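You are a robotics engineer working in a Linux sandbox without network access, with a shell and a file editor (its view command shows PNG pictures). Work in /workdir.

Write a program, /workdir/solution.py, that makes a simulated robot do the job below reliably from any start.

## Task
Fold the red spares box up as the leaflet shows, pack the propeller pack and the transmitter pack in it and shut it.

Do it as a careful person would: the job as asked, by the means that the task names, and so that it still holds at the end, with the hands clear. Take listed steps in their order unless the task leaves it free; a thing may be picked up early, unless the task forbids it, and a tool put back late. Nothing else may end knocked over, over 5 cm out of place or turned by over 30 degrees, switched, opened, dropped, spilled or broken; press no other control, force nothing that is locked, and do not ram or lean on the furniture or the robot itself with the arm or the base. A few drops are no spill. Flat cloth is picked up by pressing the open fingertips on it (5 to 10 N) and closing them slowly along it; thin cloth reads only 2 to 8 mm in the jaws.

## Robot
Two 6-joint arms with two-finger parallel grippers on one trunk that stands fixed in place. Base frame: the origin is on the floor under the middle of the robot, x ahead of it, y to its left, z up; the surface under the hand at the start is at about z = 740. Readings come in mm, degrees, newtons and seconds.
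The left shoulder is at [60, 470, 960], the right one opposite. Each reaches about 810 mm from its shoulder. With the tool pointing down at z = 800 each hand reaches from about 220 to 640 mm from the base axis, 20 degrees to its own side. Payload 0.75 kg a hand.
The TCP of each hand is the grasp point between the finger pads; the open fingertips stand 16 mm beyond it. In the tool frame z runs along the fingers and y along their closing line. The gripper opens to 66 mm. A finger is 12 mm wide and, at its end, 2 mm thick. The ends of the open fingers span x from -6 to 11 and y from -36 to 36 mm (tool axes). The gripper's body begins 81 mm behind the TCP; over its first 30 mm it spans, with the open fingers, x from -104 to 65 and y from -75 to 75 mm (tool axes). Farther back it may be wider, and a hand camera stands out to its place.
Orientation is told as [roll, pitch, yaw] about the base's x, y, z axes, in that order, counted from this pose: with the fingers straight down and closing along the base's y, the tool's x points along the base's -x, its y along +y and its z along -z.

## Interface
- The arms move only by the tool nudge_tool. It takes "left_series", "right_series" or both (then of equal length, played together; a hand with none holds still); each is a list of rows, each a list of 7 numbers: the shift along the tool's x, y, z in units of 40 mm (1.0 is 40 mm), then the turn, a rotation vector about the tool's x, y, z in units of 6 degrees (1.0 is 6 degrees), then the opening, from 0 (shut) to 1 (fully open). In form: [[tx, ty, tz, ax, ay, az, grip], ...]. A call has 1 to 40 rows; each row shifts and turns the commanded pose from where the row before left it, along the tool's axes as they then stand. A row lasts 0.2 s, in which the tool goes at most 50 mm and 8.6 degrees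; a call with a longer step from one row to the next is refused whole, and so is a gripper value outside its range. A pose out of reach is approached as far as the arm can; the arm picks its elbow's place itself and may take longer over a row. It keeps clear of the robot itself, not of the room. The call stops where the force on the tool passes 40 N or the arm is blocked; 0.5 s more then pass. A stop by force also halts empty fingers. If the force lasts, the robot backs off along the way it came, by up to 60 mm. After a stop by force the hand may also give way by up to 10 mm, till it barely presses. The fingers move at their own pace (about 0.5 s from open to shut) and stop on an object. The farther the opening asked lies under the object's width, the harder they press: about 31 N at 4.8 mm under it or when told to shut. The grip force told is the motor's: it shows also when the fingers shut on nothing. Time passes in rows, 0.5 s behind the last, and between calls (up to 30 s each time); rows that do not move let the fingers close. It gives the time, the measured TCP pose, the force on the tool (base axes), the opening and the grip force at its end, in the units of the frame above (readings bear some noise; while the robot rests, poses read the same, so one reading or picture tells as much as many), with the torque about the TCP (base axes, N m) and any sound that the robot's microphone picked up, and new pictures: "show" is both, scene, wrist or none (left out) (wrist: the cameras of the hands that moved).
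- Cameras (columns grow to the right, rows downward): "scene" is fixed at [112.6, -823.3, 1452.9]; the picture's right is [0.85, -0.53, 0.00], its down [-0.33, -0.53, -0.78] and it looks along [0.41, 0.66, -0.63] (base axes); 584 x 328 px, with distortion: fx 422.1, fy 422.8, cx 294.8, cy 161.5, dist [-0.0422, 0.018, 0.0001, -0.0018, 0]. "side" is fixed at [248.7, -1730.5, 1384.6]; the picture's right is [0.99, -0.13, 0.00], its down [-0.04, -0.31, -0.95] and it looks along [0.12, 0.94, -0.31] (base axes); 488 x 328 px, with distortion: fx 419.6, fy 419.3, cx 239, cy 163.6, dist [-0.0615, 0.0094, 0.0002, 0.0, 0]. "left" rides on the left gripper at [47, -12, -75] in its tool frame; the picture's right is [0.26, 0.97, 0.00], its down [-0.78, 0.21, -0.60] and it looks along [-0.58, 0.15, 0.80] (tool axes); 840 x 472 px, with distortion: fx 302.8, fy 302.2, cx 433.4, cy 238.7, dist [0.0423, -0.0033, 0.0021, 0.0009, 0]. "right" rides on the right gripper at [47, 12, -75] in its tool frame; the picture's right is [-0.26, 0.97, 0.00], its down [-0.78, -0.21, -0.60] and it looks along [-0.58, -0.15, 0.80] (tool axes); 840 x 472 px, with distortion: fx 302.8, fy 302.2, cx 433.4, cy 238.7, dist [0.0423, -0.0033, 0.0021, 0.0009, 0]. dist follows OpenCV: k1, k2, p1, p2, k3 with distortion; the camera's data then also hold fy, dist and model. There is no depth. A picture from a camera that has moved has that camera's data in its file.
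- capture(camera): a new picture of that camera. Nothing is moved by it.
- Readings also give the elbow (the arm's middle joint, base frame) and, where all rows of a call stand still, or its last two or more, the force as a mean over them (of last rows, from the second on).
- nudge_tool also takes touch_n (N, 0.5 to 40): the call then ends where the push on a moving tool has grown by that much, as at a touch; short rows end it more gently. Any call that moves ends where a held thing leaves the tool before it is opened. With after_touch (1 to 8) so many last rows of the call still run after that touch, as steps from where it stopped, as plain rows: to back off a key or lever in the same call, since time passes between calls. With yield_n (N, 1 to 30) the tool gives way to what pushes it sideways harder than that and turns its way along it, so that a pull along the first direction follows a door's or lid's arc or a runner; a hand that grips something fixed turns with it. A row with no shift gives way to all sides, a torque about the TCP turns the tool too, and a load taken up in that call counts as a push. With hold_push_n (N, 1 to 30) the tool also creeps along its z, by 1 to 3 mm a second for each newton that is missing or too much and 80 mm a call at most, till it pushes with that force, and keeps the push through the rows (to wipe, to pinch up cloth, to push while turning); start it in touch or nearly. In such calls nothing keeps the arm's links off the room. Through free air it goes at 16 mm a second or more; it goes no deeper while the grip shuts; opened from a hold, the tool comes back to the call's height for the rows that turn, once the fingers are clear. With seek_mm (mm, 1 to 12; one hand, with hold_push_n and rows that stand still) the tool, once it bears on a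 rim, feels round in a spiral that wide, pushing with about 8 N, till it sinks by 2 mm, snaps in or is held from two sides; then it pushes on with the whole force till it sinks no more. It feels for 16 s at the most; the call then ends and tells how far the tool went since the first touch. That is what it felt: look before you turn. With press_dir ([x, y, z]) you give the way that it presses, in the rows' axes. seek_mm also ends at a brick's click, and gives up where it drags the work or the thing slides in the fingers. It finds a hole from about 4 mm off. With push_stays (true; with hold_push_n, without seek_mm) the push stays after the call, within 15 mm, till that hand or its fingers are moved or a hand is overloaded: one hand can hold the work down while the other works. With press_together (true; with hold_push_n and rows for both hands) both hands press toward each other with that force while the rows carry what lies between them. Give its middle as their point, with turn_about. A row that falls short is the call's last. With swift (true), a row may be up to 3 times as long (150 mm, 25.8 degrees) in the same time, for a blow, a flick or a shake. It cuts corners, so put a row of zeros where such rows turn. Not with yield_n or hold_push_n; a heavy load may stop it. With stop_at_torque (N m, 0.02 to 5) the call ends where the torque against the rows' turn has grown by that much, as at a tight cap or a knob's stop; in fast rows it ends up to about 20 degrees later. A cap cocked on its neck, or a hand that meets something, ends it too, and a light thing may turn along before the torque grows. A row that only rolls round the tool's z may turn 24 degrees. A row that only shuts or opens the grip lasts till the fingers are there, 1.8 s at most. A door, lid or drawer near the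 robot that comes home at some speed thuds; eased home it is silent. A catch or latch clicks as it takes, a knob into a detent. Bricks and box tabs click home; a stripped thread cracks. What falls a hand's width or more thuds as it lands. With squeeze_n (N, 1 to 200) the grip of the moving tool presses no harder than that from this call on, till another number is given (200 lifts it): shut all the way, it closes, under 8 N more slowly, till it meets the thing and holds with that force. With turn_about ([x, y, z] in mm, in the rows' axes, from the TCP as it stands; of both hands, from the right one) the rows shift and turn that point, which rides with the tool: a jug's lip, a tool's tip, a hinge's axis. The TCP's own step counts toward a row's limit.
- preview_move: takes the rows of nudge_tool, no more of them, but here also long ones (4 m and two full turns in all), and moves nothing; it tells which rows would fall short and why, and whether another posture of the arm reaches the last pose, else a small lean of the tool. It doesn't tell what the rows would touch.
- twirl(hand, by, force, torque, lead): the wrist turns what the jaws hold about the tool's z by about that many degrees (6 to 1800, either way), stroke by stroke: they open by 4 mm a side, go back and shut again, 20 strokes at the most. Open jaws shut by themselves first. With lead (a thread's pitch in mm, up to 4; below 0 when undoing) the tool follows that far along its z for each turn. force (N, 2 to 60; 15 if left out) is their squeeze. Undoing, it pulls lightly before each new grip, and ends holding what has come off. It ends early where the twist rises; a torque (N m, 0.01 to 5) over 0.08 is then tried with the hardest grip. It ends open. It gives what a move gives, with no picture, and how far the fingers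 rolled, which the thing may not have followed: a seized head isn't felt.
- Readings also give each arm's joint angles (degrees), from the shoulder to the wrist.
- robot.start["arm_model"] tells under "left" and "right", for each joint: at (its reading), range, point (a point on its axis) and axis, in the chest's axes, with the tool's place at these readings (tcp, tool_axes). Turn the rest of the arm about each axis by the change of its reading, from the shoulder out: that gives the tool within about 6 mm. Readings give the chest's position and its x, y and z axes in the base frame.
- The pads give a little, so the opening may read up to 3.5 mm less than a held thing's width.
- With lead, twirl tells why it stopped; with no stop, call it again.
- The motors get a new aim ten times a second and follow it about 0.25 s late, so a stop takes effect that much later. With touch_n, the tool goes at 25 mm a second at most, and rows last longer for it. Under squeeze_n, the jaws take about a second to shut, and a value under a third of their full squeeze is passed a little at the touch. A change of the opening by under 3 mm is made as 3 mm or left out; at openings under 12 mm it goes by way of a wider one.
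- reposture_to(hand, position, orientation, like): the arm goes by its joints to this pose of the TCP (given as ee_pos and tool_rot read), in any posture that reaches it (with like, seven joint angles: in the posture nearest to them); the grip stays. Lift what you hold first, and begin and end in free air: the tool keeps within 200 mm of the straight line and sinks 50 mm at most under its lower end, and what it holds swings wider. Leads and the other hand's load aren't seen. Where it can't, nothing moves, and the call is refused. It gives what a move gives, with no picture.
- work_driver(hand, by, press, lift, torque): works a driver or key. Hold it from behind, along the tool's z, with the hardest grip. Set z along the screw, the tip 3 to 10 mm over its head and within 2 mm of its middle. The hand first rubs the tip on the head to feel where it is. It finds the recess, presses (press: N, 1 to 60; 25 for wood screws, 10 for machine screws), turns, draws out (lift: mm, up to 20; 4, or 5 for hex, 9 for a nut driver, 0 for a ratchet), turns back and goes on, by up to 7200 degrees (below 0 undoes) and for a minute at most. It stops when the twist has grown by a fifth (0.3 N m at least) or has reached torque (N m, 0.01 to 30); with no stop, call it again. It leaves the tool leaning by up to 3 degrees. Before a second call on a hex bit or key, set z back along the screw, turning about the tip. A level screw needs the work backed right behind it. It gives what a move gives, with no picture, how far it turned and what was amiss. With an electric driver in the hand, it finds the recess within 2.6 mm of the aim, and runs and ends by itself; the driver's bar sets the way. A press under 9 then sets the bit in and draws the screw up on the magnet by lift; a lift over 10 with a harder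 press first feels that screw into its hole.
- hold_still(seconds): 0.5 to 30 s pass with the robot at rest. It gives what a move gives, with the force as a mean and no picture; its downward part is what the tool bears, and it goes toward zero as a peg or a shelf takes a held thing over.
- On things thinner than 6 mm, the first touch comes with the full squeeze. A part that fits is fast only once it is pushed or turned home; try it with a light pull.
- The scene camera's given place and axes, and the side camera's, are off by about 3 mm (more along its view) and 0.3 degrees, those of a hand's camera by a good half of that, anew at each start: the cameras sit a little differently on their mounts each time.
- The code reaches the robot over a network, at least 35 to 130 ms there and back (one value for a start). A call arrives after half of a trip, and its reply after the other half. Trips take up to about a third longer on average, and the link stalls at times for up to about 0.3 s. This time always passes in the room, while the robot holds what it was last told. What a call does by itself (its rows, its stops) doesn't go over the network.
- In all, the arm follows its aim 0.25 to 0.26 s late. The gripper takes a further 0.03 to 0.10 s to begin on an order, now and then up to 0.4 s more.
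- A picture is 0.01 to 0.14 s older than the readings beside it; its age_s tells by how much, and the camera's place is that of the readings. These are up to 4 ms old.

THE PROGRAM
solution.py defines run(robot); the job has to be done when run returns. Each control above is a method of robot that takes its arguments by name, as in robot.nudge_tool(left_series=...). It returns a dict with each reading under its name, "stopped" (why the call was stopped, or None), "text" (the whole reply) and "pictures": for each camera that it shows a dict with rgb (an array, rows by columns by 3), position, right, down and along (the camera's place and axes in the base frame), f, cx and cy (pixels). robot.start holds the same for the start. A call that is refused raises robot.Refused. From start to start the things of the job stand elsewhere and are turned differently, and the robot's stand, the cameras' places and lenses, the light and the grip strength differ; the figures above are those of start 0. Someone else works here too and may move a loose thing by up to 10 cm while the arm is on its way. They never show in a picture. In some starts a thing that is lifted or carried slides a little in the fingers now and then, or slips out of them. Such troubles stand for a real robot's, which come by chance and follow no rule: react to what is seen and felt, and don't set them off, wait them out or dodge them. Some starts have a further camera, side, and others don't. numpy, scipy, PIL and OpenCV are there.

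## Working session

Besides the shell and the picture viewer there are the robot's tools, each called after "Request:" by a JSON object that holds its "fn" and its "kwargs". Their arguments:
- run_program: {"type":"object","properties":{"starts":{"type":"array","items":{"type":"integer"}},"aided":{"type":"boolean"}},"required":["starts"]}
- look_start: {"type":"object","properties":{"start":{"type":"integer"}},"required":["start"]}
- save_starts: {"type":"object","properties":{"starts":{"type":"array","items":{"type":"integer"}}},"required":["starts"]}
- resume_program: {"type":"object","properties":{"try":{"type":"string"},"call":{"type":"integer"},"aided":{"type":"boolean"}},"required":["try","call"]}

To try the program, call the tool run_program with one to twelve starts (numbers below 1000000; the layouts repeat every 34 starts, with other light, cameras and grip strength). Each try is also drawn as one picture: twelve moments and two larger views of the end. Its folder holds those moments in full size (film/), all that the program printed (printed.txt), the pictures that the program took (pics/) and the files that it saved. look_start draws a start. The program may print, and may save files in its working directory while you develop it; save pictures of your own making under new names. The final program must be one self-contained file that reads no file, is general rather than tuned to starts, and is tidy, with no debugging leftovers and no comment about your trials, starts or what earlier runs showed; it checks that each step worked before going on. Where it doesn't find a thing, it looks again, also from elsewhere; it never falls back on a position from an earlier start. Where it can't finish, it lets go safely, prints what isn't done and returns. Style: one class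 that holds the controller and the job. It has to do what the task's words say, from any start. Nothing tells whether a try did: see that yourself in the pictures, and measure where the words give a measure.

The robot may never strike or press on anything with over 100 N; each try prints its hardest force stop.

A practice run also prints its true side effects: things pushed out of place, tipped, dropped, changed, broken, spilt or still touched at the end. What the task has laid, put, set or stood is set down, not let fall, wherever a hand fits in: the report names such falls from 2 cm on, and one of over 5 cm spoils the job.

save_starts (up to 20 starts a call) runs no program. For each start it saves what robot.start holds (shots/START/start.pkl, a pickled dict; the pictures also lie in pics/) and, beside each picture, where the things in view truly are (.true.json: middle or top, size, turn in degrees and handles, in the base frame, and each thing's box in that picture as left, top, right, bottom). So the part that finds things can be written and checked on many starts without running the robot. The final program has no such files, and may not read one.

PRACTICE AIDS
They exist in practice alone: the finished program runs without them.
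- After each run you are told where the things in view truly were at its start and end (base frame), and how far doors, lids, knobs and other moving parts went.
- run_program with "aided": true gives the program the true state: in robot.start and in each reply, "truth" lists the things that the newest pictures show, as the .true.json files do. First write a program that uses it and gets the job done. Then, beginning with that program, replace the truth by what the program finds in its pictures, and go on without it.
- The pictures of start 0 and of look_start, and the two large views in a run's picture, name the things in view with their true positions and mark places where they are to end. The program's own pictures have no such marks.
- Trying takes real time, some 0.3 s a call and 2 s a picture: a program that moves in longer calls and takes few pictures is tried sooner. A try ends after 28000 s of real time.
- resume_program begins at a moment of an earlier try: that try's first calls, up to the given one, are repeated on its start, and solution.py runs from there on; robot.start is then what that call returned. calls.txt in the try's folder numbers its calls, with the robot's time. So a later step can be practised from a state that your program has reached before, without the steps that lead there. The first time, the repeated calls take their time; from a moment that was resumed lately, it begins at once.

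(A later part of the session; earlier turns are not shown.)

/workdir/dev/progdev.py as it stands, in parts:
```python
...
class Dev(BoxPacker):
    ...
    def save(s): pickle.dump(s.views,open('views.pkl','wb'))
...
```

```bash
cd /workdir && cmp solution.py runs/082_start1047/solution.py && echo same; python3 - <<'E'
from PIL import Image, ImageDraw
import glob,os
fs=sorted(glob.glob('runs/082_start1047/pics/*_left.png')+glob.glob('runs/082_start1047/pics/*_right.png'),key=lambda p:int(os.path.basename(p).split('_')[0]))[-16:]
W=Image.new('RGB',(4*420,4*236))
for i,f in enumerate(fs):
    im=Image.open(f).convert('RGB').resize((420,236))
    ImageDraw.Draw(im).text((5,5),os.path.basename(f),fill=(255,255,0))
    W.paste(im,((i%4)*420,(i//4)*236))
W.save('/tmp/end1047.png')
E
grep -h -E "Setback|letting go|Not done|not done" runs/08[012]_start*/printed.txt | cut -c1-170; grep -l "folded, packed and shut" runs/08[012]_start*/printed.txt | wc -l; grep -H -E "Setback" runs/08[012]_start*/printed.txt | cut -c1-80
```

```text
same
Setback in "fold and lock the front wall": stopped in row 5 (left hand): the held thing left the tool; the commanded pose is now the measured one
Setback in "lay the packs aside": stopped in row 5 (left hand): the held thing left the tool; the commanded pose is now the measured one
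Setback in "fold and lock the front wall": stopped in row 4 (left hand): the force on the tool passed its limit at 40 N (the readings are from after the stop); the comman
While letting go: left hand out of reach, approached as far as the arm can: row 9 (row 9: joint 5 at its end (1 is at the shoulder); short by 19.0 mm and 0.0 degrees)
Setback in "fold and lock the front wall": stopped in row 4 (left hand): the force on the tool passed its limit at 40 N (the readings are from after the stop); the comman
Setback in "bring the blank within reach": left hand out of reach, approached as far as the arm can: row 12 (row 12: joint 2 at its end (1 is at the shoulder); short by 7
34
runs/080_start1025/printed.txt:Setback in "fold and lock the front wall": stoppe
runs/081_start1035/printed.txt:Setback in "lay the packs aside": stopped in row 
runs/081_start1035/printed.txt:Setback in "fold and lock the front wall": stoppe
runs/081_start1037/printed.txt:Setback in "fold and lock the front wall": stoppe
runs/082_start1051/printed.txt:Setback in "bring the blank within reach": left h
```

View /tmp/end1047.png

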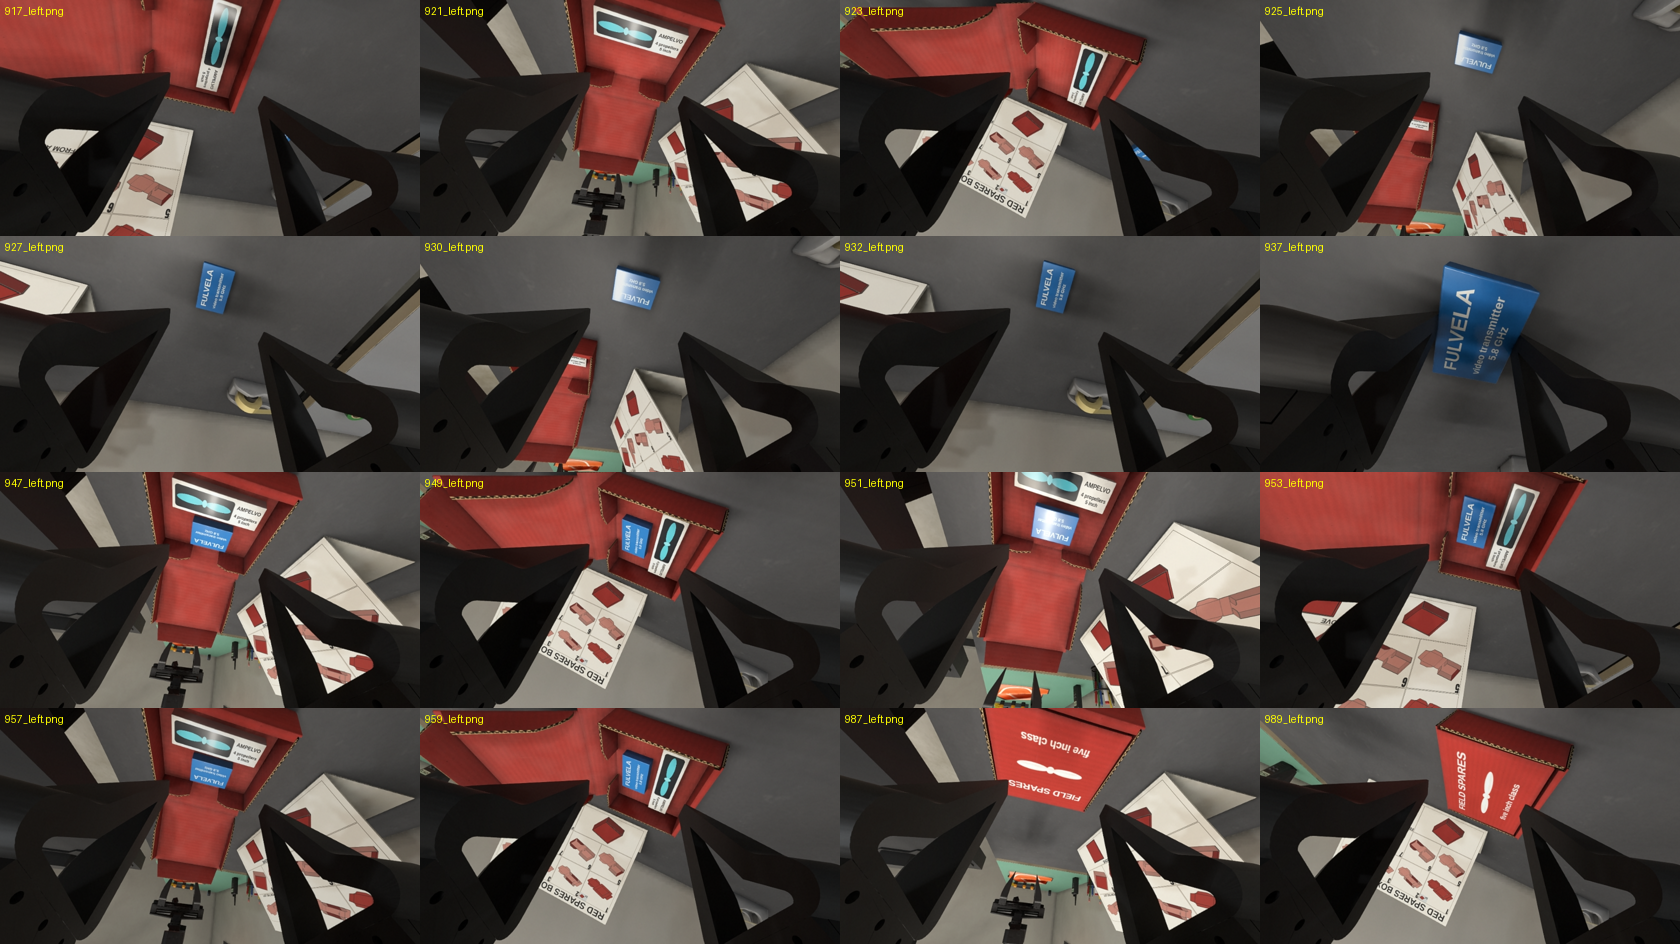

